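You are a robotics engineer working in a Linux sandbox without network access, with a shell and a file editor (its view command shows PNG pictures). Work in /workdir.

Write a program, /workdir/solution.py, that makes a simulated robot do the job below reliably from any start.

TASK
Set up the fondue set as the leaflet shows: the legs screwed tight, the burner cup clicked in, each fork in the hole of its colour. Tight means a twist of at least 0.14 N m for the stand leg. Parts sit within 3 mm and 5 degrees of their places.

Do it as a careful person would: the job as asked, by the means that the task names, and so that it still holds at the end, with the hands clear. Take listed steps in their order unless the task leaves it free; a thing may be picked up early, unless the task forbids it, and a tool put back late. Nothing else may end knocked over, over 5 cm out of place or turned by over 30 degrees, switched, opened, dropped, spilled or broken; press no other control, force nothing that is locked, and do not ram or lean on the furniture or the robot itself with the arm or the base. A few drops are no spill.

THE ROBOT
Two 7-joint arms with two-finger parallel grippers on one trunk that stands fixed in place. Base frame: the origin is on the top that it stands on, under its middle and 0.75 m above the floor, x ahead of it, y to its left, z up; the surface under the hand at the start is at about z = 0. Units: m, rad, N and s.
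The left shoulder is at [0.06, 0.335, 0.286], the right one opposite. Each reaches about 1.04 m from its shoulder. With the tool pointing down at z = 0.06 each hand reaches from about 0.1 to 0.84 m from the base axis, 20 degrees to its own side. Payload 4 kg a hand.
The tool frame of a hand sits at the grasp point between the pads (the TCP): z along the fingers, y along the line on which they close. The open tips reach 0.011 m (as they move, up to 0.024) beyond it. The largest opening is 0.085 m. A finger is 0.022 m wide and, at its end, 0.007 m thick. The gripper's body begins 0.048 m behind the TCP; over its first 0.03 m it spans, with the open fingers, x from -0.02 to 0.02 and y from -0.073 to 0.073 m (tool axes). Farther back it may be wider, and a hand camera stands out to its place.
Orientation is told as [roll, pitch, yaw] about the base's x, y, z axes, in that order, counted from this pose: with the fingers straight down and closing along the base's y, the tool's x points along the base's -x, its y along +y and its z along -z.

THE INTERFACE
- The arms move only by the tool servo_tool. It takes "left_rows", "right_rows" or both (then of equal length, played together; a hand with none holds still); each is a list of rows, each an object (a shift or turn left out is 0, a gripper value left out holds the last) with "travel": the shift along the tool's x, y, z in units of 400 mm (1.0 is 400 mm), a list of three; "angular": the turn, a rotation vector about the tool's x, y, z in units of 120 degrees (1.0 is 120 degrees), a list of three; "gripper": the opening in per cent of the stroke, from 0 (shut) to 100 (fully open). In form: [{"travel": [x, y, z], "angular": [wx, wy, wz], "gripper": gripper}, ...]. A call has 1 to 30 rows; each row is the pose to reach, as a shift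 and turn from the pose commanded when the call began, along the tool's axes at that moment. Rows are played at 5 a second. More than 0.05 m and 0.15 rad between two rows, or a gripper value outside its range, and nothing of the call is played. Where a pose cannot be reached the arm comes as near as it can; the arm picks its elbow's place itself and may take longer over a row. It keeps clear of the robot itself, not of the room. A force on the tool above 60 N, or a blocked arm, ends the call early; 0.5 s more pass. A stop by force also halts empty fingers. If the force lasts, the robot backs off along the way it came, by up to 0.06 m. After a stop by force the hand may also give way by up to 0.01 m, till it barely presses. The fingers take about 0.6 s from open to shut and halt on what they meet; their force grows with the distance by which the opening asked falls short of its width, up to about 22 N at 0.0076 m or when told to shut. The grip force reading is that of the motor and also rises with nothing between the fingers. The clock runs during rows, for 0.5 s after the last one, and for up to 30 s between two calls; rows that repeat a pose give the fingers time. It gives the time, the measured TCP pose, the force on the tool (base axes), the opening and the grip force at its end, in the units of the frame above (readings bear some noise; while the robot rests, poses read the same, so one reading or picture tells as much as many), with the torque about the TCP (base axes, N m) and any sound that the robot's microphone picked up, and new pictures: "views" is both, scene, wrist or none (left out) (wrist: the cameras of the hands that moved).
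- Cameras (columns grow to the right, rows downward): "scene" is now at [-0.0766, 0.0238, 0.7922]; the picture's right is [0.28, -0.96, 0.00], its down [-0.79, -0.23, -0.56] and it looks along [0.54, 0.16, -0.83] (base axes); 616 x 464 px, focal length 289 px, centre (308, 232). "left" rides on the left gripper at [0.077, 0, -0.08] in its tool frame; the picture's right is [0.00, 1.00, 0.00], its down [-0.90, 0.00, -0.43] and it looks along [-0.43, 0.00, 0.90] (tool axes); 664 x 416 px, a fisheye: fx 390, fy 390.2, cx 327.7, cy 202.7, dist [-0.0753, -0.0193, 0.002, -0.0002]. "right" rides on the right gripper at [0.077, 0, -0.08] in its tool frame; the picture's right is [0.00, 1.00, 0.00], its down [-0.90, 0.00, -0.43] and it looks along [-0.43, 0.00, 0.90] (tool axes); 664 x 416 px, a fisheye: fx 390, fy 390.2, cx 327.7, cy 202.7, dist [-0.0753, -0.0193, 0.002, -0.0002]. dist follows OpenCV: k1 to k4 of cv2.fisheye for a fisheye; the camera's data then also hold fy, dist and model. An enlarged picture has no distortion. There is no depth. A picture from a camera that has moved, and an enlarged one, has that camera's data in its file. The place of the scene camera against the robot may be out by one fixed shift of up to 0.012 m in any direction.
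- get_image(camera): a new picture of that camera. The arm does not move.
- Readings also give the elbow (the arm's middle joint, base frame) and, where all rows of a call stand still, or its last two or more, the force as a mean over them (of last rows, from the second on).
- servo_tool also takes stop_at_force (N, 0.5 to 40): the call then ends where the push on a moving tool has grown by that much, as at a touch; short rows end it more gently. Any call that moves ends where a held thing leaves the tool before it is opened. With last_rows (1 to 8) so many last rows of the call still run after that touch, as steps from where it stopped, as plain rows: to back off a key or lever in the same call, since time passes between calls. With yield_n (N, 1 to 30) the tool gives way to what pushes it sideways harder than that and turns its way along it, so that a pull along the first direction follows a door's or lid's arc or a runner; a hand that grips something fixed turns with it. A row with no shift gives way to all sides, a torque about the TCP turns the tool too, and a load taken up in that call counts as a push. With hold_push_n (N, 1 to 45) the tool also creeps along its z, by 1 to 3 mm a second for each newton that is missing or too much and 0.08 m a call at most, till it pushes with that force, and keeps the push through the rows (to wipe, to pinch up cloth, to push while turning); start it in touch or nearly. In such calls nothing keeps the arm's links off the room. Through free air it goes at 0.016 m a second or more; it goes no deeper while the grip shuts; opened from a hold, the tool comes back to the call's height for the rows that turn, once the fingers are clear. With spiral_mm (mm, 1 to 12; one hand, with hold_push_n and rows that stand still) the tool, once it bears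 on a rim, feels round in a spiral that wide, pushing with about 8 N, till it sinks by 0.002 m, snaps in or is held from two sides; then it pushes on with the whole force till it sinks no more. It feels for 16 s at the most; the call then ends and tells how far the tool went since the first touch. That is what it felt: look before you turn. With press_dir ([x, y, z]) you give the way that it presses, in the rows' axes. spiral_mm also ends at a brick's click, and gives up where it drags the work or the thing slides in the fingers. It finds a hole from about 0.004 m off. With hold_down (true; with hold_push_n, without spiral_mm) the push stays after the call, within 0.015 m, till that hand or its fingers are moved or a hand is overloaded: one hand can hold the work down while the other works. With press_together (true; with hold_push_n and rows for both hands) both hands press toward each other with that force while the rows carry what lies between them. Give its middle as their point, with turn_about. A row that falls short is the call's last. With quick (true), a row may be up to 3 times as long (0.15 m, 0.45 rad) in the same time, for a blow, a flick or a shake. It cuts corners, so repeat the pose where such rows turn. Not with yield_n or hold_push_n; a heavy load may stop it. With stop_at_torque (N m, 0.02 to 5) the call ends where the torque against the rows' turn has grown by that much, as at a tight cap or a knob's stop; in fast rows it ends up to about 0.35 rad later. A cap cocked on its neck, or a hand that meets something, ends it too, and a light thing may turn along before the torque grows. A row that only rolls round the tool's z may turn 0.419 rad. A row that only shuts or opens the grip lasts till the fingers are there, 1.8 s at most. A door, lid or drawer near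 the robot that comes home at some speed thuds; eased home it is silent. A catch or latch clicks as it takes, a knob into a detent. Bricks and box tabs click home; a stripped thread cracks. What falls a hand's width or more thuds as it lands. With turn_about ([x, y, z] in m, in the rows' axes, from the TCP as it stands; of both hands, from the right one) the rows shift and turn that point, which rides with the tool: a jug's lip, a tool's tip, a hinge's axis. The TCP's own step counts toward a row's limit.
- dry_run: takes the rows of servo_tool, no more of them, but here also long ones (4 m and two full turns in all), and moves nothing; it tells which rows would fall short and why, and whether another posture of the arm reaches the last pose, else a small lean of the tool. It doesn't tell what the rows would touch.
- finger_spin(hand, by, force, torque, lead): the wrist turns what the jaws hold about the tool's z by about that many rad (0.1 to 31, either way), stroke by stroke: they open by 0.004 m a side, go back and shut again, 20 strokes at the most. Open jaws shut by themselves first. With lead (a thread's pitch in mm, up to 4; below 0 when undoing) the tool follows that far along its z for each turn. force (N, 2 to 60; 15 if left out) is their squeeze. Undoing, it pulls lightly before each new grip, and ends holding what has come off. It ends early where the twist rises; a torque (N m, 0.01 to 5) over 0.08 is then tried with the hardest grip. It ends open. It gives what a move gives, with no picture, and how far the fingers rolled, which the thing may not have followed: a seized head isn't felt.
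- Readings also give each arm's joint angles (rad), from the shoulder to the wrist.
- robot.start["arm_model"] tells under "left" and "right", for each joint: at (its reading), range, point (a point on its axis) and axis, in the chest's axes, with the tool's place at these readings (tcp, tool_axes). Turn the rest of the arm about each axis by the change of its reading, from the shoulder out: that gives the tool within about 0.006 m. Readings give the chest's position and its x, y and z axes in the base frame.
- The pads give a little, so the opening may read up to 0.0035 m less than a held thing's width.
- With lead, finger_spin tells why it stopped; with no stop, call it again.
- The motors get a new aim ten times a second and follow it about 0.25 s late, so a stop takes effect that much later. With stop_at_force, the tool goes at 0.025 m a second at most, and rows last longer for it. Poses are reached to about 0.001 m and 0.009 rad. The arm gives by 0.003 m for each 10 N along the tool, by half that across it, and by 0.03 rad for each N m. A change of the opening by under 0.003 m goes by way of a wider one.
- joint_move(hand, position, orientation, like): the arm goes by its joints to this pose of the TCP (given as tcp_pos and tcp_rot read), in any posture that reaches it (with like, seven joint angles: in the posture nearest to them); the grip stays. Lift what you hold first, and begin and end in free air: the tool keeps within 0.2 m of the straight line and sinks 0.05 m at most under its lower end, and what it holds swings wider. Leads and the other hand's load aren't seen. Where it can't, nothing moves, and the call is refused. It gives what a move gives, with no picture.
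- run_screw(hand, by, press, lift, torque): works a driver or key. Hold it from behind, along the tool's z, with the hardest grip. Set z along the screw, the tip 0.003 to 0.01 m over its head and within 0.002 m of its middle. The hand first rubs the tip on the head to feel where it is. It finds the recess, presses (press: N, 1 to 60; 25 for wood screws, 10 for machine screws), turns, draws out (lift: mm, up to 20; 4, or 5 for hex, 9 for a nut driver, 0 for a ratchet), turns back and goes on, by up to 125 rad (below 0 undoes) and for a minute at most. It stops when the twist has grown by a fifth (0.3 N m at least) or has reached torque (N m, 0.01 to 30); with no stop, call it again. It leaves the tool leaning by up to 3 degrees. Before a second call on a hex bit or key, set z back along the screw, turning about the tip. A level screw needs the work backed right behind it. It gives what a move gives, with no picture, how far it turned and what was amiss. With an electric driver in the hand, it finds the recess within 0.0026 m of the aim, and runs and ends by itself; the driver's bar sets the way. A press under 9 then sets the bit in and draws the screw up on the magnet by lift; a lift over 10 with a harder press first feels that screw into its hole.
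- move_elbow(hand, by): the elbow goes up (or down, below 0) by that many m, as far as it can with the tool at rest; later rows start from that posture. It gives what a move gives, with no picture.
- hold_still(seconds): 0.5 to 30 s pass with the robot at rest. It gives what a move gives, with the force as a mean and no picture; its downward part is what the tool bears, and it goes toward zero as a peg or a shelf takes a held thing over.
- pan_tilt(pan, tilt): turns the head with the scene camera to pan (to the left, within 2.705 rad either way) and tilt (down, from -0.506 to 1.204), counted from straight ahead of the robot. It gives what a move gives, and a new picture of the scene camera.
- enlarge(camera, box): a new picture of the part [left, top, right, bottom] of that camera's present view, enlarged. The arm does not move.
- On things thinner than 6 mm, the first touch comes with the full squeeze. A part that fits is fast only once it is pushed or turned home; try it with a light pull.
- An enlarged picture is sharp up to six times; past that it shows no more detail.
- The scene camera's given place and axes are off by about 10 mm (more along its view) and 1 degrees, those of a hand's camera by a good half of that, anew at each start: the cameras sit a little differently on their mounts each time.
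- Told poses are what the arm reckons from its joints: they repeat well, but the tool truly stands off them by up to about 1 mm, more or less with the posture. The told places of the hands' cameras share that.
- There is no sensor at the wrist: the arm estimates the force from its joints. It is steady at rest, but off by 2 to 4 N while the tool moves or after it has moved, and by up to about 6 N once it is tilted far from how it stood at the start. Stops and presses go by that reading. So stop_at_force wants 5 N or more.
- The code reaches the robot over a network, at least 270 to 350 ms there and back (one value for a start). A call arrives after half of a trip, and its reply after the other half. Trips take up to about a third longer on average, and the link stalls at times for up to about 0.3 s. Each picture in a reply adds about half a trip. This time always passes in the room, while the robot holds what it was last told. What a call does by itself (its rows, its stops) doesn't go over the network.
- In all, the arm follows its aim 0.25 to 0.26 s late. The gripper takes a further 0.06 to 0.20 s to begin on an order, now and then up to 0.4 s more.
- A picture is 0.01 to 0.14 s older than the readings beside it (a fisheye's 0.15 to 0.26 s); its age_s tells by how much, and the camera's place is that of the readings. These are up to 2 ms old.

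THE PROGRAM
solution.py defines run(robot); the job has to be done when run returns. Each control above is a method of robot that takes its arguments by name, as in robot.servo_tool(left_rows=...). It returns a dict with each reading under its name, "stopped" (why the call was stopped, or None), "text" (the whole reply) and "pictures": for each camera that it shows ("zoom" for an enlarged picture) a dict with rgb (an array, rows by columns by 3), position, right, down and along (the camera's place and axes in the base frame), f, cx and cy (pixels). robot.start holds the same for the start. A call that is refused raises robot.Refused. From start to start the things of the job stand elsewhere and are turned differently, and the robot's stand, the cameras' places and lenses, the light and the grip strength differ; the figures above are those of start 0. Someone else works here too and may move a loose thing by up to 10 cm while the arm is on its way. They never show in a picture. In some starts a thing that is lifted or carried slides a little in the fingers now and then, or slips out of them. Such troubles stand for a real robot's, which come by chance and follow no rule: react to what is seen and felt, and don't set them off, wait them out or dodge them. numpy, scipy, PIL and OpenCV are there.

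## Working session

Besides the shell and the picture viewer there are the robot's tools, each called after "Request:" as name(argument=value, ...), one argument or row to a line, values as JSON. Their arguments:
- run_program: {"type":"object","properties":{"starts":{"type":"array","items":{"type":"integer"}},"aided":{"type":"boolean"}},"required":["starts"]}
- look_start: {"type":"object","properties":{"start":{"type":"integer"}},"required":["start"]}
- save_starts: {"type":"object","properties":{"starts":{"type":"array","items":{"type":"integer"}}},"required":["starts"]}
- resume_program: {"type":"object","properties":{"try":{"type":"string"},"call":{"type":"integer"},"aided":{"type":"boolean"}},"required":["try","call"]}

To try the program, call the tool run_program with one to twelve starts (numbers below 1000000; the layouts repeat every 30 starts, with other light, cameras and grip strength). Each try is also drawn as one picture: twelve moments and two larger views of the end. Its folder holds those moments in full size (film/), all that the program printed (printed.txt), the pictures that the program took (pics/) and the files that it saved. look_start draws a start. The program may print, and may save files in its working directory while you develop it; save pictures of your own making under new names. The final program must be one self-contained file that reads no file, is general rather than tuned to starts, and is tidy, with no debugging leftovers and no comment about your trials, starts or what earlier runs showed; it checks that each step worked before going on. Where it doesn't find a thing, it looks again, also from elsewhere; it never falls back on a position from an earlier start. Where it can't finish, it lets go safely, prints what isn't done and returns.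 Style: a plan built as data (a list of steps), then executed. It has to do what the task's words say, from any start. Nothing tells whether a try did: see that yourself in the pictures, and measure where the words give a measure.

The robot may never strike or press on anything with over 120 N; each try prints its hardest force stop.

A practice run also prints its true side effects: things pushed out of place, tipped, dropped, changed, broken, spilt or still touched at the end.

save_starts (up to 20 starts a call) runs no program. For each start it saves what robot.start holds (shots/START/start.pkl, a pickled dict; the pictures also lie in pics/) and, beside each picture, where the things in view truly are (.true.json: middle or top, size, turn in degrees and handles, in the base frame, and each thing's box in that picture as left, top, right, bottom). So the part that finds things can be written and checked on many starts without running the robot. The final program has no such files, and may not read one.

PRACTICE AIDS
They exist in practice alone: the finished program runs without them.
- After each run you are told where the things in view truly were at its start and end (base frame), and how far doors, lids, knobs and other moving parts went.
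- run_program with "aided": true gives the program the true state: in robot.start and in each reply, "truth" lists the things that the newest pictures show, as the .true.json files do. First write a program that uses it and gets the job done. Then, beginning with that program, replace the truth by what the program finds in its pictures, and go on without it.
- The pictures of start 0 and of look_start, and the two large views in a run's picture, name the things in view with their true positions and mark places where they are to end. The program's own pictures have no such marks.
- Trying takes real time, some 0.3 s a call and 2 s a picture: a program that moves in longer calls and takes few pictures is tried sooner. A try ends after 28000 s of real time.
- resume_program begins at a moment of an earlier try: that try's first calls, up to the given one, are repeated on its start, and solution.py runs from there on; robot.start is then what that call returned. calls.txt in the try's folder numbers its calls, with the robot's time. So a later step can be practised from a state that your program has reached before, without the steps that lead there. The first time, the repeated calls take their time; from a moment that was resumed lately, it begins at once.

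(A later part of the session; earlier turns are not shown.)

```bash
cd /workdir; cat src/a_base.py src/a2_outline.py src/b_parts.py
```

```text
"""Sets up the fondue set as its leaflet shows.

Parts are found and measured by fitting their outlines to camera pictures. Grasps and arm
postures are chosen against a simple model of the room. PLAN, at the end, lists the steps.
Lengths are in metres and angles in radians; poses are 4 x 4 matrices in the base frame.
"""
import math
from contextlib import suppress
from dataclasses import dataclass
from itertools import product
from typing import Callable

import cv2
import numpy as np
from scipy.ndimage import uniform_filter
from scipy.optimize import linear_sum_assignment
from scipy.spatial.transform import Rotation

# ------------------------------------------------------------------------------ geometry

X, Y, Z = np.eye(3)
DOWN = np.diag([-1.0, 1.0, -1.0, 1.0])  # the tool's pose at roll = pitch = yaw = 0
THIRD = 2 * math.pi / 3


class Setback(Exception):
    """Something did not work; the step may be tried again."""


class Awkward(Setback):
    """A part cannot be taken so that it can be brought where it is wanted."""


class Hopeless(Exception):
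    """The job cannot be finished."""


def shift(x=0.0, y=0.0, z=0.0):
    pose = np.eye(4)
    pose[:3, 3] = x, y, z
    return pose


def spin(axis, angle):
    """Rotation matrices about a unit axis, for one angle or an array of angles."""
    cross = np.array([[0, -axis[2], axis[1]], [axis[2], 0, -axis[0]], [-axis[1], axis[0], 0]])
    angle = np.asarray(angle, float)[..., None, None]
    return np.eye(3) + np.sin(angle) * cross + (1 - np.cos(angle)) * (cross @ cross)


def frame(position, axes):
    pose = shift(*position)
    pose[:3, :3] = axes
    return pose


def turn(axis, angle):
    return frame((0, 0, 0), spin(axis, angle))


def twist(values):
    """The pose for a shift (first three values) and a rotation vector (last three)."""
    return frame(values[:3], cv2.Rodrigues(np.array(values[3:], float))[0])


def untwist(pose):
    return np.r_[pose[:3, 3], Rotation.from_matrix(pose[:3, :3]).as_rotvec()]


def inverse(pose):
    return frame(-pose[:3, :3].T @ pose[:3, 3], pose[:3, :3].T)


def apply(pose, points):
    return np.asarray(points) @ pose[:3, :3].T + pose[:3, 3]


def raised(pose, height):
    return shift(z=height) @ pose


def apart(a, b):
    """Distance and angle between two poses."""
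    step = untwist(inverse(a) @ b)
    return np.linalg.norm(step[:3]), np.linalg.norm(step[3:])


def unit(vector):
    return vector / (np.linalg.norm(vector, axis=-1, keepdims=True) + 1e-12)


def lean(pose):
    """Angle between the pose's z axis and the vertical."""
    return math.acos(np.clip(pose[2, 2], -1, 1))


def heading(vector):
    return math.atan2(vector[1], vector[0])


def around(count):
    return np.arange(count) * 2 * math.pi / count


# ------------------------------------------------------------------------------ solids

@dataclass
class Solid:
    """A box, or (with a ring radius) a tube that may flare along its z axis, grown by a skin."""
    pose: np.ndarray
    half: tuple
    ring: float = -1.0
    flare: float = 0.0
    skin: float = 0.0

    def at(self, pose):
        return Solid(pose @ self.pose, self.half, self.ring, self.flare, self.skin)

    def balls(self):
        """Points (with radius 0) that cover the outside of the solid."""
        points = []
        for z in np.linspace(-self.half[2], self.half[2], 2 + int(self.half[2] / 0.01)):
            if self.ring < 0:
                points += [(x * self.half[0], y * self.half[1], z) for x in (-1, 0, 1) for y in (-1, 1)]
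            else:
                outer = self.ring + self.half[0] + self.flare * z
                points += [(outer * math.cos(a), outer * math.sin(a), z) for a in around(4 + int(outer * 250))]
        return np.c_[apply(self.pose, points), np.zeros(len(points))]


def box(xs, ys, zs):
    middle = [(a + b) / 2 for a, b in (xs, ys, zs)]
    return Solid(shift(*middle), tuple(abs(b - a) / 2 for a, b in (xs, ys, zs)))


def tube(inner, outer, low, high, flare=0.0):
    wall, ring = ((outer - inner) / 2, (outer + inner) / 2) if inner else (outer, 0.0)
    return Solid(shift(z=(low + high) / 2), (wall, 1.0, (high - low) / 2), ring, flare)


def capsule(a, b, radius):
    a, b = np.asarray(a, float), np.asarray(b, float)
    along = unit(b - a)
    side = unit(np.cross(along, X if abs(along[0]) < 0.9 else Y))
    axes = np.array([side, np.cross(along, side), along]).T
    return Solid(frame((a + b) / 2, axes), (0, 0, np.linalg.norm(b - a) / 2), skin=radius)


class Obstacles:
    """Signed distances to a list of solids."""

    def __init__(self, solids):
        self.poses = np.array([inverse(s.pose) for s in solids])
        self.half = np.array([s.half for s in solids], float)
        self.ring, self.flare, self.skin = np.array([(s.ring, s.flare, s.skin) for s in solids]).T

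    def each(self, points, which=slice(None)):
        poses, ring = self.poses[which], self.ring[which]
        local = poses[:, :3, :3] @ points.T + poses[:, :3, 3:]
        tubes = ring >= 0
        x, y, z = local[tubes].transpose(1, 0, 2)
        local[tubes, 0] = np.hypot(x, y) - ring[tubes, None] - self.flare[which][tubes, None] * z
        local = np.abs(local) - self.half[which][:, :, None]
        outside = np.sqrt((np.maximum(local, 0) ** 2).sum(1))
        return outside + np.minimum(local.max(1), 0) - self.skin[which][:, None]

    def grown(self, margin, balls):
        """Thicken each solid by a margin, or by less where it would then touch some balls."""
        self.skin = self.skin + np.minimum(margin, (self.each(balls[:, :3]) - balls[:, 3]).min(1) - 0.003)
        return self

    def gaps(self, balls, far=0.05):
        """The gap between each ball (x, y, z, radius) and the nearest solid, up to far."""
        points, middle = balls[:, :3], balls[:, :3].mean(0)
        spread = (np.linalg.norm(points - middle, axis=1) + balls[:, 3]).max()
        near = np.flatnonzero(self.each(middle[None])[:, 0] < spread + far)
        if not len(near):
            return np.full(len(balls), far)
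        return np.minimum(self.each(points, near).min(0) - balls[:, 3], far)


def carried(pose, balls):
    return np.c_[apply(pose, balls[:, :3]), balls[:, 3]]


# ------------------------------------------------------------------------------ arm and gripper

STROKE = 0.085
PAD_LENGTH, PAD_SEAM, PAD_THICKNESS = 0.0378, 0.0015, 0.0066
PAD_NOSE = 0.0092, 0.0014     # where the pad's rounded end shows against the background
SWIVELS = np.array([0, -0.3, 0.3, -0.6, 0.6, -0.95, 0.95])


def fingertip(opening):
    """How far the fingertips reach beyond the TCP."""
    return 0.0245 - 0.0575 + math.sqrt(0.0575 ** 2 - (opening / 2 - 0.006) ** 2)


def gripper_balls(opening):
    """The gripper and wrist in tool axes; all but the fingers are grown by a margin."""
    half, tip = opening / 2, fingertip(opening)
    side = [(x, y, tip, 0) for x in (-0.007, 0, 0.007) for y in (half, half + 0.0066)]
    side += [(x, y, tip - d, 0) for x in (-0.011, 0, 0.011) for y in (half, half + 0.0066)
             for d in (0.004, 0.011, 0.019, 0.028, PAD_LENGTH)]
    side += [(x, half + 0.013, tip - d, 0) for x in (-0.0075, 0, 0.0075) for d in (0.008, 0.02, 0.033)]
    for k in np.linspace(0, 1, 4):
        inner = (1 - k) * np.array([half + 0.007, tip - 0.05]) + k * np.array([0.013, -0.066])
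        outer = (1 - k) * np.array([half + 0.026, tip - 0.051]) + k * np.array([0.06 + half / 6, -0.075])
        for x in (-0.014, 0, 0.014):
            side += [(x, *inner, 0.008), (x * 0.7, *(inner + outer) / 2, 0.008), (x * 0.7, *outer, 0.009)]
    side = np.array(side)
    body = [(0, 0, -0.07, 0.025), (0, 0, -0.1, 0.044), (-0.042, 0, -0.11, 0.03),
            (0.083, 0, -0.093, 0.025), (0.055, 0, -0.115, 0.015)]
    body += [(0.056, y, -0.152, 0.026) for y in (-0.028, 0, 0.028)]
    body += [(0, 0, z, 0.055) for z in (-0.14, -0.18, -0.22, -0.26, -0.31)]
    return np.vstack([side, side * [1, -1, 1, 1], body])


def link_balls(shoulder, elbow, wrist):
    """Upper arm and forearm, grown by a margin, for arrays of elbow and wrist places."""
    points = [shoulder + k * (elbow - shoulder) for k in (0.4, 0.6, 0.8, 1.0)]
    points += [elbow + k * (wrist - elbow) for k in (0.25, 0.5, 0.75, 1.0)]
    points = np.stack(points, -2)
    return np.concatenate([points, np.full(points.shape[:-1] + (1,), 0.07)], -1)


class Arm:
    """Kinematics of one arm, taken from the robot's own model."""

    def __init__(self, model, chest):
        self.limits = np.array(model["range"])
        self.points = np.array(model["point"]) + chest
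        self.axes = unit(np.array(model["axis"]))
        self.tool = frame(np.array(model["tcp"]) + chest, np.array(model["tool_axes"]).T)
        points, axes, tool = self.forward(-np.array([model["at"]]))
        self.points, self.axes, self.tool = points[0], axes[0], tool[0]
        self.signs = np.sign(self.axes.sum(1))
        self.shoulder = np.r_[self.points[0, :2], self.points[1, 2]]
        self.upper, self.fore, self.hand = np.diff(np.r_[self.points[1::2, 2], self.tool[2, 3]])

    def forward(self, postures):
        """Joint places, joint axes and tool poses for an array of postures."""
        rotation, offset = np.tile(np.eye(3), (len(postures), 1, 1)), np.zeros((len(postures), 3))
        points, axes = [], []
        for point, axis, angle in zip(self.points, self.axes, postures.T):
            points.append(rotation @ point + offset)
            axes.append(rotation @ axis)
            rotation = rotation @ spin(axis, angle)
            offset = points[-1] - rotation @ point
        tool = np.tile(np.eye(4), (len(postures), 1, 1))
        tool[:, :3, :3] = rotation @ self.tool[:3, :3]
        tool[:, :3, 3] = rotation @ self.tool[:3, 3] + offset
        return np.stack(points, 1), np.stack(axes, 1), tool

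    def postures(self, pose):
        """Approximate postures [branch, swivel, joint] and their links; None if out of reach."""
        wrist = pose[:3, 3] - self.hand * pose[:3, 2]
        span = np.linalg.norm(wrist - self.shoulder)
        if not 0.258 < span < self.upper + self.fore - 0.02:
            return None
        along = (wrist - self.shoulder) / span
        up = unit(Z - along[2] * along)
        foot = (span ** 2 + self.upper ** 2 - self.fore ** 2) / (2 * span)
        out = np.outer(np.cos(SWIVELS), up) + np.outer(np.sin(SWIVELS), np.cross(along, up))
        elbow = self.shoulder + foot * along + math.sqrt(self.upper ** 2 - foot ** 2) * out
        upper, fore = unit(elbow - self.shoulder), unit(wrist - elbow)
        q1, q2 = np.arctan2(upper[:, 1], upper[:, 0]), np.arccos(upper[:, 2])
        axes = spin(Z, q1) @ spin(Y, q2)
        local = np.einsum("nij,ni->nj", axes, fore)
        q3, q4 = np.arctan2(local[:, 1], local[:, 0]), np.arccos(local[:, 2])
        rest = (axes @ spin(Z, q3) @ spin(Y, q4)).transpose(0, 2, 1) @ pose[:3, :3] @ self.tool[:3, :3].T
        q5, q6 = np.arctan2(rest[:, 1, 2], rest[:, 0, 2]), np.arccos(np.clip(rest[:, 2, 2], -1, 1))
        q7 = np.arctan2(rest[:, 2, 1], -rest[:, 2, 0])
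        pi = math.pi
        branches = [[q1 + a * pi, q2 * (1 - 2 * a), q3 + a * pi, q4, q5 + b * pi, q6 * (1 - 2 * b), q7 + b * pi]
                    for a in (0, 1) for b in (0, 1)]
        postures = np.array(branches).transpose(0, 2, 1) * self.signs
        return (postures + pi) % (2 * pi) - pi, link_balls(self.shoulder, elbow, wrist)

    def settle(self, posture, pose):
        """The exact posture for the pose next to an approximate one."""
        for _ in range(6):
            points, axes, tool = (a[0] for a in self.forward(posture[None]))
            miss = np.r_[pose[:3, 3] - tool[:3, 3], 0.3 * untwist(pose @ inverse(tool))[3:]]
            rates = np.c_[np.cross(axes, tool[:3, 3] - points), 0.3 * axes].T
            posture = posture + rates.T @ np.linalg.solve(rates @ rates.T + 1e-5 * np.eye(6), miss)
        return posture

    def slack(self, postures):
        """How far each joint is from the end of its range."""
        return np.minimum(postures - self.limits[:, 0], self.limits[:, 1] - postures)


# ------------------------------------------------------------------------------ outlines

RIDGE, GROOVE, CONTOUR = 0, 1, 2    # an edge shows where either, both or just one of its faces does


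class Outline:
    """Edge points of a shape. Each row: point, direction, the two faces' normals, sort of edge."""

    def __init__(self, rows):
        self.rows = np.asarray(rows, float).reshape(-1, 13)

    def __add__(self, other):
        return Outline(np.vstack([self.rows, other.rows]))

    def at(self, pose):
        rows = self.rows.copy()
        rows[:, :12] = (rows[:, :12].reshape(-1, 3) @ pose[:3, :3].T).reshape(-1, 12)
        rows[:, :3] += pose[:3, 3]
        return Outline(rows)

    def facing(self, eye):
        """The rows of the edges that face an eye."""
        sight = unit(eye - self.rows[:, :3])
        a, b = (sight * self.rows[:, 6:9]).sum(1), (sight * self.rows[:, 9:12]).sum(1)
        shown = [np.maximum(a, b) > 0.12, np.minimum(a, b) > 0.12, a * b < 0]
        return self.rows[np.choose(self.rows[:, 12].astype(int), shown)]


NO_OUTLINE = Outline([])


def turned(*profile, ridges=RIDGE):
    """The outline of a body of revolution. The profile (radius, height; in mm) runs out along the
    underside, up the outside and in over the top; its first and last corners give no edge."""
    profile = np.array(profile) / 1000
    runs = unit(np.diff(profile, axis=0))
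    normals = np.c_[runs[:, 1], -runs[:, 0]]

    def swept(pair, angles):
        return np.c_[pair[0] * np.cos(angles), pair[0] * np.sin(angles), np.full(len(angles), pair[1])]

    rows = []
    for corner, before, after in zip(profile[1:-1], normals, normals[1:]):
        angles = around(12 + int(corner[0] * 800))
        bend = before[0] * after[1] - before[1] * after[0]
        sort = GROOVE if bend < -0.05 else CONTOUR if 0.05 < bend < 0.5 else ridges
        rows.append(np.c_[swept(corner, angles), swept((1, 0), angles + math.pi / 2),
                          swept(before, angles), swept(after, angles), np.full(len(angles), sort)])
    angles, half = around(40), math.pi / 40
    for start, end, run, normal in zip(profile, profile[1:], runs, normals):
        count = int(np.linalg.norm(end - start) / 0.004) if normal[0] > 0.7 else 0
        for k in (np.arange(count) + 0.5) / max(count, 1):
            rows.append(np.c_[swept(start + k * (end - start), angles), swept(run, angles),
                              swept(normal, angles - half), swept(normal, angles + half), np.full(40, CONTOUR)])
    return Outline(np.vstack(rows))


def repeated(outline, poses):
    return sum((outline.at(pose) for pose in poses), NO_OUTLINE)


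def straight(a, b, one, other, count, sort=RIDGE):
    """A straight edge between two faces with the given normals."""
    a, b = np.array(a, float), np.array(b, float)
    return Outline([[*(a + k * (b - a)), *unit(b - a), *one, *other, sort] for k in (np.arange(count) + 0.5) / count])
< truncated lines 359-411 >
...   radius: float = 0.0
    slope: float = 0.0      # of the wall
    bearings: tuple = tuple(around(24))
    bite: float = 0.008     # how far the fingertips reach past the point where they grip

    def overhang(self, tilt):
        return self.bite * abs(math.cos(tilt)) + 0.009 * abs(math.sin(tilt))

    def loosened(self):
        """The opening at which the fingers let go."""
        return self.width + min(self.slack, 0.012)


@dataclass
class Paint:
    """Points in or beside a part that show, or do not show, one of some colours."""
    colours: str
    points: np.ndarray
    wanted: bool = True


def dots(radius, *heights, count=8):
    """Points on circles round the axis; sizes in mm."""
    return np.array([(radius * math.cos(a), radius * math.sin(a), z) for z in heights for a in around(count)]) / 1000


@dataclass
class Rest:
    """A way in which a part rests, and its colours then. The first of them lie over the origin."""
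    pose: np.ndarray
    paint: tuple


def upright(*paint):
    return Rest(np.eye(4), paint)


def lying(middle, height, slope, *paint):
    """A part on its side, with a point of its axis at some height over the origin."""
    return Rest(shift(z=height) @ turn(X, math.pi / 2 + slope) @ shift(z=-middle), paint)


@dataclass
class Marks:
    """Colours that settle what an outline hardly tells, and the moves of the part that they choose among."""
    moves: list
    paint: tuple
    weight: float           # by how much less well the outline may fit where they put the part


@dataclass(eq=False)
class Kind:
    """The shape of a part, in a frame with z along its axis and the origin at its lower end."""
    name: str
    solids: list
    outline: Outline
    rests: list = None                   # the usual one first
    hold: Hold = None
    depth: float = 0.0                   # how far it goes into or over what takes it
    play: float = 0.003                  # from how far over its place it may be let go
    period: float = 0.0                  # the turn after which it looks the same; 0 if it is round
    marks: Marks = None
    core: Paint = None                   # points that show its colour from every side
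    underside: Outline = NO_OUTLINE      # edges that show only once it has fallen over
    spares: tuple = ()                   # other holds, for when it has fallen

    def rest_like(self, pose):
        return min(self.rests, key=lambda rest: np.abs(rest.pose - pose)[2, 2:] @ [1, 10])

    def on_table(self):
        """The pose in which it is best put down on the table."""
        return self.rests[-1 if self in FORKS else 0].pose

    def balls(self):
        return np.vstack([solid.balls() for solid in self.solids])

    def points(self, pose):
        """Points all over a part of this kind at some pose."""
        return apply(pose, self.balls()[:, :3])

    def turns(self, pose):
        """Poses, turned about the axis, that are as good as a given one."""
        return [pose @ turn(Z, angle) for angle in np.arange(0, 6.28, self.period or math.pi / 12)]

    def turned_like(self, pose, other):
        """Of the poses that are as good as a given one, the nearest to another."""
        way = inverse(pose) @ other
        angle = math.atan2(way[1, 0] - way[0, 1], way[0, 0] + way[1, 1])
        return pose @ turn(Z, round(angle / self.period) * self.period if self.period else angle)

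    def laid(self, pose):
        """A pose shifted so that the part touches the table, with its middle over the origin."""
        points = self.points(pose)
        return shift(*-points[:, :2].mean(0), -points[:, 2].min()) @ pose

    def bulk(self):
        return np.ptp(self.balls()[:, :3], axis=0).prod()


BOARD_TOP = 0.018
HOLDER_TOP = 0.128
STUDS = [apply(turn(Z, a - THIRD), [0.075, 0, 0]) for a in around(3)]     # first the one with least room round it
HOLES = [np.array([(k - 2.5) * 0.031, -0.155, 0]) for k in range(6)]
FORK_COLOURS = ("red", "yellow", "green", "blue", "white", "purple")
METAL = "grey dark"

BOARD = Kind(
    "board",
    [box((-0.1075, 0.1075), (-0.1845, 0.099), (0, 0.0165)), tube(0.029, 0.0335, BOARD_TOP, 0.0218),
     box((-0.105, 0.105), (-0.173, -0.137), (0.114, HOLDER_TOP))]
    + [tube(0, 0.005, BOARD_TOP, 0.114).at(shift(x, -0.155)) for x in (-0.097, 0.097)]
    + [tube(0, 0.003, BOARD_TOP, 0.028).at(shift(*stud)) for stud in STUDS],
    rectangle((-0.1077, 0.1077), (-0.1846, 0.0988), 0.0165, 0.016, 20)
    + turned((40, 18), (34, 18), (33.5, 22), (29.8, 22), (28.5, 19.5), (28.5, 18), (20, 18), ridges=CONTOUR)
    + repeated(turned((9, 18), (3, 18), (3, 27.5), (1.9, 30), (0, 30), ridges=CONTOUR), [shift(*s) for s in STUDS])
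    + repeated(turned((20, 128.4), (13.6, 128.4), (5.9, 128.4), (5.9, 125)), [shift(*hole) for hole in HOLES]))
LEG = Kind(
    "leg", [tube(0, 0.0126, 0, 0.014), tube(0, 0.008, 0, 0.08), tube(0, 0.004, 0, 0.089), tube(0, 0.0025, 0, 0.093)],
    turned((0, 0), (13, 0), (12.3, 14), (8, 14), (8, 80), (4, 80), (4, 87.8), (2.4, 93), (0, 93)),
    [upright(Paint(METAL, dots(5.5, 80)), Paint(METAL, dots(10, 14, count=12)), Paint(METAL, dots(19, 7, 80), False)),
     lying(0.045, 0.0102, 0.0625, Paint(METAL, dots(3, 39, 45, 51, count=2)),
           Paint(METAL, np.vstack([dots(3, 22, 30, 62, 74, count=2), dots(6, 7, count=2)])),
           Paint(METAL, np.vstack([dots(17, 28, 50, 72, count=2), dots(0, -9, 102, count=1)]), False))],
    Hold(0.016, 0.037, 0.022), depth=0.008, core=Paint(METAL, dots(3, *range(6, 80, 12), count=2)),
    spares=[Hold(0.016, low, 0.007) for low in (0.022, 0.037, 0.06)])
FOOT = Hold(0.0255, 0.002, 0.014, bearings=tuple(around(48)))     # the leg by its foot, which has eight flats
CUP = Kind(
    "burner cup", [tube(0.023, 0.0277, 0, 0.024), tube(0, 0.027, 0, 0.004)],
    turned((0, 0), (27.6, 0), (28, 23), (27, 24), (23.1, 24), (23.1, 20)),
    [upright(Paint("dark", dots(20, 6, 18)), Paint("dark", dots(40, 12), False))],
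    Hold(0.056, 0.007, 0.016), depth=0.004, core=Paint("dark", dots(23, 4, 20)),
    spares=[Hold(0.056, low, 0.007) for low in (0, 0.014)] + [Hold(0.0049, 0.012, 0.01, 0.0255)])
TIN = Kind(
    "fuel tin", [tube(0, 0.0224, 0, 0.037)],
    turned((0, 1), (22.4, 1), (22.4, 4.5), (22.4, 30.5), (22.4, 36))
    + turned((22.4, 37), (21.3, 38), (15.9, 38), (0, 38)),
    [upright(Paint("blue", dots(10, 38)), Paint("grey", dots(19, 38)))],
    Hold(0.045, 0.024, 0.016), depth=0.021, core=Paint("blue grey", dots(18, 7, 31)),
    spares=[Hold(0.045, low, 0.007) for low in (-0.002, 0.011, 0.024)])
DAMPER = Kind(
    "damper", [tube(0.023, 0.026, 0, 0.007), tube(0.009, 0.025, 0.007, 0.01), tube(0.009, 0.012, 0.007, 0.018)],
    turned((0, 0), (26.1, 0), (26.1, 7), (25, 10), (13, 10)) + turned((11, 18), (8.9, 18), (8.9, 15)),
    [upright(Paint(METAL, dots(20, 7, count=12)), Paint(METAL, dots(35, 5), False),
             Paint("dark", dots(20, 10), False))],
    Hold(0.052, 0.0018, 0.016), depth=0.006, core=Paint(METAL, dots(21, 7, count=16)),
    underside=turned((9, 10), (9, 7), (12, 7)) + turned((23.2, 7), (23.2, 0), (26.1, 0)),
    spares=[Hold(0.052, low, 0.007) for low in (-0.008, 0.0018)] + [Hold(0.024, 0.0115, 0.008)])
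RING = Kind(
    "pot ring",
    [tube(0.043, 0.049, 0, 0.016)]
    + [box((0.047, 0.068), (-0.008, 0.008), (0, 0.005)).at(turn(Z, a)) for a in around(3)]
    + [tube(0.0047, 0.0108, 0, 0.005).at(shift(*stud)) for stud in STUDS],
    turned((43, 3), (43, 0), (49, 0), (49, 15.8), (43, 15.8), (43, 13), ridges=CONTOUR)
    + repeated(turned((4.7, 3), (4.7, 0), (10.9, 0), (10.9, 5.2), (4.7, 5.2), (4.7, 3), ridges=CONTOUR).at(shift(0.075))
               + bar((0.051, 0.065), (-0.008, 0.008), (0.0005, 0.005)), [turn(Z, a) for a in around(3)]),
    [upright(Paint("dark", dots(46, 8, count=18)), Paint("dark", dots(26, 8), False),
             Paint("dark", np.vstack([dots(radius, 3, count=3) for radius in (60, 67, 83)])))],
    Hold(0.006, 0.002, 0.018, 0.046, bearings=tuple(a + b for a in around(3) for b in (-0.8, -0.52, -0.25))),
    depth=0.015, period=THIRD, core=Paint("dark", dots(46, 8, count=18)),
    spares=[Hold(0.006, low, 0.008, 0.046) for low in (-0.008, 0.002, 0.008)])
HANDLE = tuple(Paint(METAL, np.array([(x, y, 0.05) for x in (0.078, 0.089, 0.1, 0.111) for y in across]), wanted)
               for across, wanted in (((-0.008, 0, 0.008), True), ((-0.014, 0.014), False)))
POT = Kind(
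    "pot",
    [tube(0.052, 0.056, 0.012, 0.061, flare=0.08), tube(0, 0.052, 0.009, 0.013), tube(0, 0.042, 0, 0.012),
     box((0.058, 0.122), (-0.0095, 0.0095), (0.0422, 0.0565))],
    turned((42, 9), (54.2, 13), (58, 61), (53.9, 61), (53.5, 56))
    + bar((0.072, 0.115), (-0.0095, 0.0095), (0.0422, 0.0565)),
    [upright(Paint("red", dots(49, 20, 55)), Paint("red", dots(80, 36), False), HANDLE[0])],
    Hold(0.004, 0.04, 0.02, 0.0547, 0.08), depth=0.008, period=2 * math.pi,
    marks=Marks([turn(Z, angle - math.pi) for angle in around(600)], HANDLE, 1.0), core=Paint("red", dots(51, 16, 56)),
    underside=turned((0, 0), (39.3, 0), (42.5, 3), (42.5, 9), ridges=CONTOUR))
CROCK = Kind(
    "crock",
    [tube(0.0494, 0.0532, 0.045, 0.058), tube(0.05, 0.059, 0.0464, 0.0497), tube(0.0443, 0.0483, 0, 0.046, flare=0.22),
     tube(0, 0.041, 0, 0.005)],
    turned((52, 46.4), (59, 46.4), (59, 49.7), (53.2, 49.7), (53.2, 58), (49.4, 58), (49.4, 55)),
    [upright(Paint("grey", np.vstack([dots(30, 20), dots(51, 48)])), Paint("grey", dots(74, 40), False))],
    Hold(0.0094, 0.044, 0.016, 0.0541), depth=0.046,
    core=Paint("grey", np.vstack([dots(38, 6), dots(51, 50)])),
    underside=turned((0, 0), (39.2, 0), (43.6, 3.8), (53, 41), ridges=CONTOUR))
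LID = Kind(
    "lid",
    [tube(0, 0.0535, 0.006, 0.009), tube(0, 0.048, 0, 0.009), tube(0, 0.006, 0, 0.025), tube(0, 0.0115, 0.025, 0.036)],
    turned((48, 6), (53.9, 6), (53.9, 9), (12, 11), ridges=CONTOUR)
    + turned((6, 25.3), (11.8, 25.3), (11.8, 34.6), (9.9, 37), (0, 37), ridges=CONTOUR),
    [upright(Paint("red", dots(46, 8, count=12)), Paint("red", dots(65, 8), False), Paint("dark", dots(6, 31)))],
    Hold(0.024, 0.018, 0.02), depth=0.006, core=Paint("red", dots(47, 7, count=16)),
    underside=turned((0, 0), (46.5, 0), (48.5, 2), (48.5, 6), ridges=CONTOUR),
    spares=[Hold(0.024, 0.022, 0.008), Hold(0.009, 0.0045, 0.014, 0.034, math.pi / 2)])


def fork(colour):
    shade = colour.replace("white", "grey")
    paint = [Paint(shade, dots(2, 136, 142, count=2)), Paint(shade, dots(3, 108, 122, 156, 170, count=2))]
    paint += [Paint(METAL, dots(0, 12, 40, 60, 86, 95, count=1)), Paint("grey", dots(7, 30, 70, count=2), False)]
    ends = (Paint(shade, dots(3, 103, 106, 109, 168, 171, 174, count=2)),
            Paint(shade, dots(3, 180, 183, 186, count=2), False))
    beside = dots(13, 70, 95, 120, 135, count=2)
    return Kind(
        f"{colour} fork",
        [tube(0, 0.0037, 0, 0.022), tube(0, 0.0017, 0, 0.09), tube(0, 0.0042, 0.09, 0.101),
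         tube(0, 0.006, 0.101, 0.175)],
        turned((1.8, 24), (1.8, 82), (4.2, 89.5), (4.2, 101), (6.5, 101), (6.5, 173.6), (5, 176.4), (0, 177),
               ridges=CONTOUR)
        + repeated(straight((0.0034, 0, 0.006), (0.0036, 0, 0.023), X, X + Y, 5), [np.eye(4), turn(Z, math.pi)]),
        [lying(0.139, 0.022, 0, *paint, Paint("wood", beside, False)),
         lying(0.139, 0.0065, 0, *paint, Paint("wood", beside))],
        Hold(0.013, 0.119, 0.006), depth=0.101, play=0.08,
        marks=Marks([shift(z=z) for z in np.arange(-0.016, 0.0161, 0.001)], ends, 0.05),
        core=Paint(shade, dots(2, *range(106, 173, 11), count=2)),
        spares=[Hold(0.013, low, 0.005, bite=bite) for low in (0.104, 0.122, 0.14, 0.158) for bite in (0.008, 0.004)]
        + [Hold(0.0034, low, 0.0035, bite=0.004) for low in (0.03, 0.066)])


FORKS = [fork(colour) for colour in FORK_COLOURS]
CRADLE = [box((-0.02, 0.02), (-0.022, -0.018), (0.043, 0.18))]     # a fork's share of its rack, in the fork's frame
CRADLE += [box((-0.02, 0.02), (-0.022, -0.006), (z, z + 0.008)) for z in (0.05, 0.107, 0.147)]
CRADLE += [box((x, x + 0.008), (-0.022, 0.004), (z, z + 0.008)) for x in (-0.02, 0.012) for z in (0.05, 0.147)]
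PROPPED = shift(0.004, 0, 0.007) @ turn(Z, -math.pi / 2) @ turn(X, math.pi / 3)     # how the leaflet's face leans
LEAFLET = Kind(
    "leaflet", [box((-0.21, 0.21), (0, 0.297), (-0.2, 0)).at(PROPPED)],
    rectangle((-0.21, 0.21), (0, 0.297), 0, 0, 30).at(PROPPED))


@dataclass(eq=False)
class Part:
    name: str
    kind: Kind
    pose: np.ndarray = None     # None while it has not been found
    sure: float = 0.0           # how well it was made out, from 0 to 1
    lost_at: np.ndarray = None  # where to look first for a part that went missing
    fitted: bool = False
    fallen: bool = False        # whether it may rest any way and on anything

    def solids(self):
        if self.pose is None:
            return []
        racked = self.kind in FORKS and not self.fallen and self.pose[2, 1] > 0.95 and self.pose[2, 3] > 0.015
        return [solid.at(self.pose) for solid in self.kind.solids + (CRADLE if racked else [])]

    def lose(self, fallen=False):
        self.lost_at, self.pose, self.sure, self.fitted = self.middle() * [1, 1, 0], None, 0.0, False
        self.fallen |= fallen

    def middle(self):
        return apply(self.pose, [0, 0, self.kind.hold.low])


STAND = [tube(0, 0.052, 0, 0.05), box((-0.09, 0.045), (-0.035, 0.035), (0, 0.13))]
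STAND += [capsule((0.06, y, 0), (0.06, y, 0.29), 0.052) for y in (-0.33, 0.33)]
TABLE = box((-2, 2), (-2, 2), (-1, 0))
MAST = capsule((-0.02, 0, 0.1), (-0.09, 0, 0.85), 0.045)
BEHIND = box((-2, -0.19), (-2, 2), (-1, 2))     # with the elbow this far back, joint_move takes postures of its own


def room(board):
    """The walls and the counter round the table, in whose middle the board is laid out."""
    solids = [box((-2, 2), (-1.6, -0.58), (-1, 2)), box((0.33, 1.3), (-2, 2), (-1, 2)),
              box((-0.3, 0.4), (0.595, 1.3), (-1, 0.19))]
    return [solid.at(shift(*apply(board, [0, -0.0425, 0]))) for solid in solids] + [BEHIND]


ROLLS = (0.0, 0.15, -0.15, 0.27, -0.27, 0.37, -0.37)     # how far from level the fingers may close on a lying part


def grasps(part, hold, tilt):
    """Tool poses that hold the part, with the tool tilted about the line its fingers close on."""
    pose, bearings, tools = part.pose, hold.bearings, []
    if 0.5 < lean(pose) < 2.6 and hold.slope < 1:
        level = math.atan2(pose[2, 1], pose[2, 0])
        bearings = [level + roll + side for roll in ROLLS for side in (0, math.pi)]
    for bearing in bearings:
        end = pose @ turn(Z, bearing) @ shift(0, hold.radius, hold.low) @ turn(X, -hold.slope)
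        slant = tilt + math.atan2(end[2, 0], end[2, 2])
        spot = end @ shift(z=hold.overhang(slant)) @ turn(Y, slant)
        spot[2, 3] = max(spot[2, 3], 0.0015 + hold.overhang(tilt))
        tools.append(spot @ DOWN @ shift(z=hold.bite - fingertip(hold.width)))
    return tools
```

```bash
cd /workdir; cat src/c_vision.py src/d_hand.py
```

```text
# ------------------------------------------------------------------------------ pictures

# Colours against the table's wood: log(red / green), log(blue / green), mean log brightness.
PALETTE = {
    "wood": [(0, 0, 0.1), (0, 0.02, -0.6)],
    "brown": [(0.17, 0.07, -0.6), (0.12, 0.12, -1.4)],
    "grey": [(-0.13, 0.24, -0.2), (-0.14, 0.26, 0.35)],
    "dark": [(-0.13, 0.26, -0.95), (-0.14, 0.28, -1.7)],
    "red": [(0.5, 0.08, -0.35), (0.89, 0.23, -0.55), (0.7, -0.26, -0.85), (1.05, -0.75, -1.4)],
    "yellow": [(0, -0.94, -0.2)],
    "green": [(-0.81, -0.29, -0.5)],
    "blue": [(-0.55, 0.85, -0.4), (-0.67, 0.53, 0)],
    "purple": [(0.35, 0.99, -0.35)],
}
CORNERS = np.array([(x, y, z) for x in (-1, 1) for y in (-1, 1) for z in (-1, 1)])


def camera_pose(picture):
    axes = np.array([picture["right"], picture["down"], picture["along"]]).T
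    return frame(picture["position"], Rotation.from_matrix(axes).as_matrix())


def sample(image, pixels):
    """The image's values at an array [row, column, 2] of pixel places."""
    return cv2.remap(image, np.ascontiguousarray(pixels, np.float32), None, cv2.INTER_LINEAR,
                     borderMode=cv2.BORDER_REPLICATE)


class Picture:
    """A picture without distortion, with the pose of what carried its camera."""

    def __init__(self, data, lens, carrier, opening=None):
        self.rgb, self.focal = data["rgb"], data["f"]
        self.centre = np.array([data["cx"], data["cy"]]) - 0.5
        self.size = np.array(self.rgb.shape[1::-1])
        self.lens, self.carrier, self.opening = lens, carrier, opening
        self.fingers = [] if opening is None else [solid.at(carrier) for solid in finger_solids(opening)]
        self.smooth = cv2.GaussianBlur(self.rgb.astype(np.float32) + 8, (0, 0), 0.8)
        self.field = self.labels = None

    @property
    def pose(self):
        return self.carrier @ self.lens.mount.pose

    def pixels(self, points):
        """Where points given in the camera's axes appear."""
        return points[..., :2] * (self.focal / np.maximum(points[..., 2:], 0.01)) + self.centre

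    def holds(self, pixels):
        return ((pixels > 3) & (pixels < self.size - 4)).all(-1)

    def spots(self, points):
        """Where points given in the base frame appear."""
        view = inverse(self.pose).astype(np.float32)
        return self.pixels(points.astype(np.float32) @ view[:3, :3].T + view[:3, 3])

    def share(self, paint, points):
        """For each row of points, the share that looks as the paint says; what is out of sight counts half."""
        if self.labels is None:
            tints = np.array([[1, -1, 0], [0, -1, 1], [0.1, 0.1, 0.1]], np.float32)
            shades = np.log((self.rgb + np.float32(8)) / (self.lens.wood + 8)) @ tints.T
            known = np.float32(np.vstack(list(PALETTE.values())) * [1, 1, 0.3])
            names = np.repeat(np.arange(len(PALETTE)), [len(v) for v in PALETTE.values()]).astype(np.uint8)
            self.labels = names[(shades @ (2 * known.T) - (known ** 2).sum(1)).argmax(2)]
            for solid in finger_solids(self.opening):
                corners = CORNERS * (np.array(solid.half) + solid.skin)
                hull = cv2.convexHull(self.spots(apply(self.carrier @ solid.pose, corners)).astype(np.int32))
                cv2.fillConvexPoly(self.labels, hull, len(PALETTE))
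        pixels = self.spots(points)
        columns, rows = np.moveaxis(np.clip(pixels + 0.5, 0, self.size - 1).astype(int), -1, 0)
        fits = np.array([(name in paint.colours) == paint.wanted for name in PALETTE] + [0.5])
        return np.where(self.holds(pixels), fits[self.labels[rows, columns]], 0.5).mean(-1)

    def edge_map(self, blur):
        """Edge strength (up to 1) times the cosine and sine of twice the edge's direction."""
        if self.field is None:
            across, down = (cv2.Sobel(np.sqrt(self.smooth), -1, *order, scale=4) for order in ((1, 0), (0, 1)))
            field = np.dstack([(down * down - across * across).sum(2), -2 * (across * down).sum(2)])
            self.field = field / (np.hypot(field[..., :1], field[..., 1:]) + 150)
        return cv2.GaussianBlur(self.field, (0, 0), max(blur, 0.8))

    def edges_near(self, pixels, normals, reach):
        """For each pixel the offset along its normal to the likeliest edge, and that edge's strength."""
        offsets = np.arange(-reach - 1, reach + 1.01, 0.5)
        lines = pixels[:, None] + offsets[:, None] * normals[:, None]
        beside = 1.5 * (normals[:, ::-1] * [1, -1])[:, None]
        colours = sum(sample(self.smooth, lines + k * beside) for k in (-1, 0, 1)) / 3
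        slope = np.linalg.norm(colours[:, 2:] - colours[:, :-2], axis=2)
        before, here, after, offsets = slope[:, :-2], slope[:, 1:-1], slope[:, 2:], offsets[2:-2]
        strength = 8 * here / np.sqrt(colours[:, 2:-2].mean(2)) * (here >= before) * (here > after)
        merit = np.sqrt(strength) * np.exp(-1.5 * (offsets / reach) ** 2)
        best = np.arange(len(pixels)), merit.argmax(1)
        bend = np.minimum(before[best] - 2 * here[best] + after[best], -1e-6)
        return offsets[best[1]] + 0.25 * (before[best] - after[best]) / bend, strength[best]


class Lens:
    """A camera, and where it sits on its carrier."""

    def __init__(self, link, name, carrier, spreads):
        self.link, self.name = link, name
        picture = link.robot.start["pictures"][name]
        self.data = {key: value for key, value in picture.items() if key != "rgb"}
        self.size = np.array(picture["rgb"].shape[1::-1])
        self.mount = Guess(inverse(carrier) @ camera_pose(picture), spreads)
        self.wood = None    # the table's colour as this camera shows it

    def raw_pixels(self, spots):
        """Where directions (x / z, y / z) fall in the camera's own picture."""
        data = self.data
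        if data.get("model") == "fisheye":
            spots = cv2.fisheye.distortPoints(spots[None], np.eye(3), np.array(data["dist"], float))[0]
        return spots * data["f"] + [data["cx"], data["cy"]]

    def look(self, carrier, points, opening=None):
        """A picture enlarged round some points."""
        rays = apply(inverse(carrier @ self.mount.pose), points)
        spots = np.clip(rays[:, :2] / np.maximum(rays[:, 2:], 0.01), -1.2, 1.2)
        middle, half = (spots.max(0) + spots.min(0)) / 2, np.ptp(spots, axis=0) / 2
        if self.data.get("model") == "fisheye":
            half = max(half.max() * 1.08, 0.2) * np.array([1, 0.15])
        else:
            half = max((half / self.size).max() * 1.08, 1 / (12 * self.data["f"])) * self.size
        low, high = self.raw_pixels(np.array([middle - half, middle + half]))
        width = np.minimum(high - low, self.size)
        low = np.clip(low, 0, self.size - width)
        reply = self.link.call("enlarge", camera=self.name, box=[int(v) for v in (*low, *(low + width))])
        return Picture(reply["pictures"]["zoom"], self, carrier, opening)


# ------------------------------------------------------------------------------ fitting outlines

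FLAT = (0.02, 0.02, 0, 0, 0, 0.1)    # spreads of a thing that lies on the table
NEAR = (7, 5, 4, 3, 2)               # pixels within which edges are sought, round by round, for a close guess


class Guess:
    """A pose being refined: it may shift and turn about a pivot by about the given spreads."""

    def __init__(self, start, spreads, pivot=None):
        self.pivot = shift(*start[:3, 3]) if pivot is None else pivot
        self.rest = inverse(self.pivot) @ start
        self.spreads, self.values = np.array(spreads, float), np.zeros(6)

    @property
    def pose(self):
        return self.pivot @ twist(self.values) @ self.rest


def unhidden(points, eye, solids):
    """Which points an eye sees past some solids."""
    clear = np.ones(len(points), bool)
    if not solids or not len(points):
        return clear
    obstacles, lengths = Obstacles(solids), np.linalg.norm(eye - points, axis=1)
    middle = points.mean(0)
    way = obstacles.each(np.linspace(middle, eye, 12)).min(1)
    near = np.flatnonzero(way < np.linalg.norm(points - middle, axis=1).max() + lengths.max() / 20)
    rays, gone = (eye - points) / lengths[:, None], np.full(len(points), 0.003)
    for _ in range(48 if len(near) else 0):
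        open_ = np.flatnonzero(clear & (gone < lengths - 0.02))
        if not len(open_):
            break
        gaps = obstacles.each(points[open_] + gone[open_, None] * rays[open_], near).min(0)
        clear[open_] = gaps > -0.0004
        gone[open_] += np.maximum(gaps, 0) + 0.0015
    return clear


class Sighting:
    """A shape in a picture. body() gives its present pose in the base frame."""

    def __init__(self, picture, outline, body, solids=(), others=()):
        self.picture, self.outline, self.body = picture, outline, body
        self.solids, self.others = list(solids), list(others)
        self.choose()

    def camera(self):
        return self.picture.pose

    def choose(self):
        """Keep the edges that should show in the picture."""
        body, eye = self.body(), self.camera()[:3, 3]
        self.rows = self.outline.facing(apply(inverse(body), eye))
        self.facing = len(self.rows)
        self.rows = self.rows[self.picture.holds(self.pixels())]
        solids = [solid.at(body) for solid in self.solids] + self.others
        self.rows = self.rows[unhidden(apply(body, self.rows[:, :3]), eye, solids)]

    def shown(self):
        return len(self.rows) / max(self.facing, 1)

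    def pixels(self, along=0.0):
        view = inverse(self.camera()) @ self.body()
        return self.picture.pixels(apply(view, self.rows[:, :3] + along * self.rows[:, 3:6]))

    def measure(self, reach):
        """Look for each edge within so many pixels of where it should be."""
        pixels = self.pixels()
        self.normals = unit(self.pixels(1e-4) - pixels)[:, ::-1] * [1, -1]
        offsets, self.strengths = np.zeros((2, 0))
        if len(pixels):
            offsets, self.strengths = self.picture.edges_near(pixels, self.normals, reach)
        self.found = pixels + offsets[:, None] * self.normals

    def misses(self):
        return ((self.pixels() - self.found) * self.normals).sum(1)

    def support(self):
        """The share of the expected edges that the picture shows in their places."""
        self.measure(3)
        slack = 0.7 + 0.00025 * self.picture.focal / np.linalg.norm(self.body()[:3, 3] - self.camera()[:3, 3])
        return ((np.abs(self.misses()) < slack) & (self.strengths > 3)).sum() / max(len(self.rows), 25)

    def scores(self, shifts, step):
        """How well the edges fit with the body shifted by each of some vectors, a step apart."""
        if len(self.rows) < 10:
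            return np.zeros(len(shifts))
        camera, every = inverse(self.camera()), slice(None, None, 1 + len(self.rows) // 140)
        points = apply(camera @ self.body(), self.rows[every, :3])
        along = unit(self.pixels(1e-4) - self.pixels())[every]
        doubled = np.c_[along[:, 0] ** 2 - along[:, 1] ** 2, 2 * along[:, 0] * along[:, 1]].astype(np.float32)
        field = self.picture.edge_map(0.45 * step * self.picture.focal / max(points[:, 2].mean(), 0.05))
        pixels = self.picture.pixels(np.float32(points) + np.float32(shifts @ camera[:3, :3].T)[:, None])
        return np.einsum("snk,nk->s", sample(field, pixels), doubled) / len(doubled)


def refine(sightings, guesses, reaches):
    """Adjust the guesses till the outlines lie on the pictures' edges."""
    free = [(guess, k) for guess in guesses for k in np.flatnonzero(guess.spreads)]
    for stage, reach in enumerate(reaches):
        for sighting in sightings:
            if stage == len(reaches) - 2:
                sighting.choose()
            sighting.measure(reach)
        misses = np.concatenate([s.misses() for s in sightings])
        trust = np.concatenate([np.clip((s.strengths - 1.5) / 4, 0, 1) for s in sightings])
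        rates = []
        for guess, k in free:
            guess.values[k] += 1e-5
            rates.append((np.concatenate([s.misses() for s in sightings]) - misses) * guess.spreads[k] / 1e-5)
            guess.values[k] -= 1e-5
        rates, gone = np.array(rates), np.array([guess.values[k] / guess.spreads[k] for guess, k in free])
        change = np.zeros(len(free))
        for scale in reach * np.array([0.6, 0.4, 0.3, 0.25, 0.25]):
            weighted = rates * (0.5 * trust / (1 + ((misses + change @ rates) / scale) ** 2) ** 2)
            change = -np.linalg.solve(weighted @ rates.T + np.eye(len(free)), weighted @ misses + gone)
        for (guess, k), amount in zip(free, change):
            guess.values[k] += amount * guess.spreads[k]


def lattice(step, *spans):
    """Points a step apart, out to either side by each of some vectors."""
    points = np.zeros((1, 3))
    for span in spans:
        count = round(np.linalg.norm(span) / step)
        points = (points[:, None] + np.outer(np.arange(-count, count + 1) * step, unit(np.array(span)))).reshape(-1, 3)
    return points


def peaks(points, scores, spacing, count):
    """The best-scoring points that lie some way apart."""
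    scores, best = scores.copy(), []
    while len(best) < count and len(scores) and scores.max() > 0:
        best.append(scores.argmax())
        scores[np.linalg.norm(points - points[best[-1]], axis=1) < spacing] = 0
    return best


def read_marks(pictures, marks, pose):
    """The part's pose, moved so that its marks fit; None if the pictures do not show them."""
    poses = pose @ np.array(marks.moves)
    turned_back = poses[:, :3, :3].transpose(0, 2, 1)
    scores = np.max([np.prod([picture.share(paint, paint.points @ turned_back + poses[:, None, :3, 3])
                              for paint in marks.paint], axis=0) for picture in pictures], axis=0)
    plateau = (scores >= 0.85 * scores.max()) & (np.abs(np.arange(len(poses)) - scores.argmax()) < 12)
    return poses[round(np.flatnonzero(plateau).mean())] if scores.max() > 0.58 else None


# ------------------------------------------------------------------------------ moving a hand

class Link:
    """Calls to the robot, its latest readings and the sounds that it has heard."""

    def __init__(self, robot):
        self.robot = robot
        self.readings, self.heard = robot.start, set()

    def call(self, control, **arguments):
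        try:
            reply = getattr(self.robot, control)(**arguments)
        except self.robot.Refused as refusal:
            raise Setback(f"{control} was refused: {refusal}") from None
        if "left_tcp_pos" in reply:
            self.readings = reply
        self.heard.update(str(reply.get("heard", "")).replace(",", " ").split())
        return reply


class Hand:
    """One arm with its gripper and camera."""

    def __init__(self, link, name):
        self.link, self.name = link, name
        start = link.robot.start
        self.arm = Arm(start["arm_model"][name], np.array(start["chest position"]))
        self.lens = Lens(link, name, self.pose, [0.005] * 3 + [0.01] * 3)
        self.chance = np.random.default_rng(0)

    def reading(self, key):
        return np.array(self.link.readings[f"{self.name}_{key}"])

    @property
    def pose(self):
        axes = Rotation.from_euler("xyz", self.reading("tcp_rot")).as_matrix()
        return frame(self.reading("tcp_pos"), axes) @ DOWN

    @property
    def posture(self):
        return self.reading("joint angles")

    @property
    def opening(self):
        return float(self.reading("opening"))

    def solids(self, posture):
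        """This arm as an obstacle for the other one."""
        points, _, tool = (a[0] for a in self.arm.forward(posture[None]))
        palm = apply(tool, [[0, 0, -0.06]])[0]
        return [capsule(points[1], points[3], 0.07), capsule(points[3], points[5], 0.07),
                capsule(points[5], palm, 0.07), Solid(shift(*palm), (0, 0, 0), skin=0.12)]

    def look(self, points):
        return self.lens.look(self.pose, points, self.opening)

    def look_wide(self):
        return self.look(apply(self.pose, [[0.16, y, 0.2] for y in (-0.19, 0.19)] + [[-0.15, 0, 0.2]]))

    # -- planning

    def options(self, poses, obstacles):
        """Postures for the first pose from which all poses are reached, and what each costs."""
        nothing = np.zeros((0, 7)), np.zeros(0)
        found = [self.arm.postures(pose) for pose in poses]
        if any(f is None for f in found):
            return nothing
        postures, links = np.array([f[0] for f in found]), np.array([f[1] for f in found])
        slack = self.arm.slack(postures).min(0)
        usable = (slack.min(-1) > 0.08) & (np.abs(postures - postures[0]).max((0, 3)) < 1.3)
        if not usable.any():
            return nothing
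        gaps = obstacles.gaps(links.reshape(-1, 4), 0.08).reshape(links.shape[:3]).min((0, 2))
        usable &= gaps > 0
        cost = (np.maximum(0.6 - slack[..., [0, 2, 4, 6]], 0).sum(-1) * 2
                + np.maximum(0.25 - slack[..., [1, 3, 5]], 0).sum(-1) * 3
                + np.abs(SWIVELS) * 0.7 + np.maximum(0.06 - gaps, 0) * 15
                + np.maximum(0.4 - np.abs(postures[..., 5]).min(0), 0) * 3)
        return postures[0][usable], cost[usable]

    def can_follow(self, posture, poses, obstacles):
        """Whether the arm goes through some poses well within its range, clear of things and with its wrist bent."""
        for pose in poses:
            posture = self.arm.settle(posture, pose)
            points = self.arm.forward(posture[None])[0]
            gap = obstacles.gaps(link_balls(self.arm.shoulder, points[:, 3], points[:, 5]).reshape(-1, 4)).min()
            if self.arm.slack(posture).min() < 0.15 or gap < 0.02 or abs(posture[5]) < 0.5:
                return False
        return True

    def bulk(self, postures, balls):
        """For each of some postures, balls that fill the arm and what its tool carries."""
        points, _, tools = self.arm.forward(postures)
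        links = link_balls(self.arm.shoulder, points[:, 3], points[:, 5])
        return np.concatenate([links, [carried(tool, balls) for tool in tools]], axis=1)

    def passes(self, start, end, balls, obstacles):
        """Whether the joints' straight way between two postures is free."""
        bulk = self.bulk(np.linspace(start, end, 2 + int(np.abs(end - start).max() / 0.05)), balls)
        middle_first = np.argsort(np.abs(np.arange(len(bulk)) - len(bulk) / 2))
        return all(obstacles.gaps(bulk[k], 0.001).min() > 0 for k in middle_first)

    def route(self, goal, balls, solids, margin):
        """Postures to pass on a free way from the present posture to the goal; none if no way is found."""
        start = self.posture
        obstacles = Obstacles(solids).grown(margin, np.vstack(self.bulk(np.array([start, goal]), balls)))

        def free(*postures):
            return all(self.passes(a, b, balls, obstacles) for a, b in zip(postures, postures[1:]))

        if free(start, goal):
            return [goal]
        ends = self.arm.forward(np.array([start, goal]))[2]
        for height in (0.05, 0.1, 0.16):
            above = [self.arm.settle(q, raised(end, height)) for q, end in zip((start, goal), ends)]
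            if self.arm.slack(np.array(above)).min() > 0.04:
                for way in ([above[0]], [above[1]], above):
                    if free(start, *way, goal):
                        return way + [goal]
        for spread in np.linspace(0.1, 0.7, 400):
            detour = self.chance.normal(0, spread, 7) * [1, 1, 0.5, 1, 0.5, 0.5, 0.3]
            for way in ([(start + goal) / 2 + detour], [start + detour, goal + detour]):
                if self.arm.slack(np.array(way)).min() > 0.1 and free(way[0], way[-1]) and free(start, *way, goal):
                    return way + [goal]
        return []

    # -- moving

    def swing(self, goal, depth=0):
        """Go to a posture by the joints, in pieces that keep the tool near a straight line."""
        start = self.posture
        tools = self.arm.forward(np.linspace(start, goal, 9))[2]
        places = tools[:, :3, 3]
        bow = np.linalg.norm(places - np.linspace(places[0], places[-1], 9), axis=1).max()
        sag = min(places[0, 2], places[-1, 2]) - places[:, 2].min()
        if depth >= 3 or (bow < 0.1 and sag < 0.025 and np.abs(goal - start).max() < 2.4):
            rpy = Rotation.from_matrix((tools[-1] @ DOWN)[:3, :3]).as_euler("xyz")
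            try:
                reply = self.link.call("joint_move", hand=self.name, position=places[-1].tolist(),
                                       orientation=rpy.tolist(), like=goal.tolist())
            except Setback:
                if depth >= 3:
                    raise
            else:
                if reply["stopped"]:
                    raise Setback(f"the {self.name} arm was stopped: {reply['stopped']}")
                return
        self.swing((start + goal) / 2, depth + 1)
        self.swing(goal, depth + 1)

    def rows(self, rows, **how):
        return self.link.call("servo_tool", **{f"{self.name}_rows": rows}, views="none", **how)

    def slide(self, goal, step=0.025, **how):
        """Move the tool in a straight line; the reply tells whether something stopped it."""
        while True:
            way = untwist(inverse(self.pose) @ goal)
            count = max(1, math.ceil(np.linalg.norm(way[:3]) / step), math.ceil(np.linalg.norm(way[3:]) / 0.1))
            rows = [{"travel": (way[:3] * k / count / 0.4).tolist(), "angular": (way[3:] * k / count / THIRD).tolist()}
                    for k in range(1, min(count, 30) + 1)]
            reply = self.rows(rows, **how)
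            if count <= 30 or reply["stopped"] or "out of reach" in reply["text"]:
                return reply

    def nudge(self, move):
        """Shift and turn the tool in its own axes, without undoing what it has given way."""
        self.slide(self.pose @ move)

    def go(self, goal, step=0.025, **how):
        """Move in a straight line through free air and make sure of arriving."""
        reply = self.slide(goal, step, **how)
        distance, angle = apart(self.pose, goal)
        if distance > 0.004 or angle > 0.03:
            raise Setback(f"the {self.name} hand fell short by {distance:.3f} m: {reply['stopped'] or 'no stop'}")

    def ease(self, goal, force):
        """Move slowly in a straight line near other things. False if one of them stopped the tool."""
        return not self.slide(goal, 0.005, stop_at_force=force)["stopped"] or apart(self.pose, goal)[0] < 0.003

    def steady(self, goal):
        """Go to a pose and trim away what the arm's sag leaves over."""
        self.go(goal)
        for _ in range(2):
            distance, angle = apart(self.pose, goal)
            if distance > 0.0003 or angle > 0.003:
                self.slide(goal)

    def grip(self, opening):
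        return self.rows([{"gripper": float(np.clip(100 * opening / STROKE, 0, 100))}])
```

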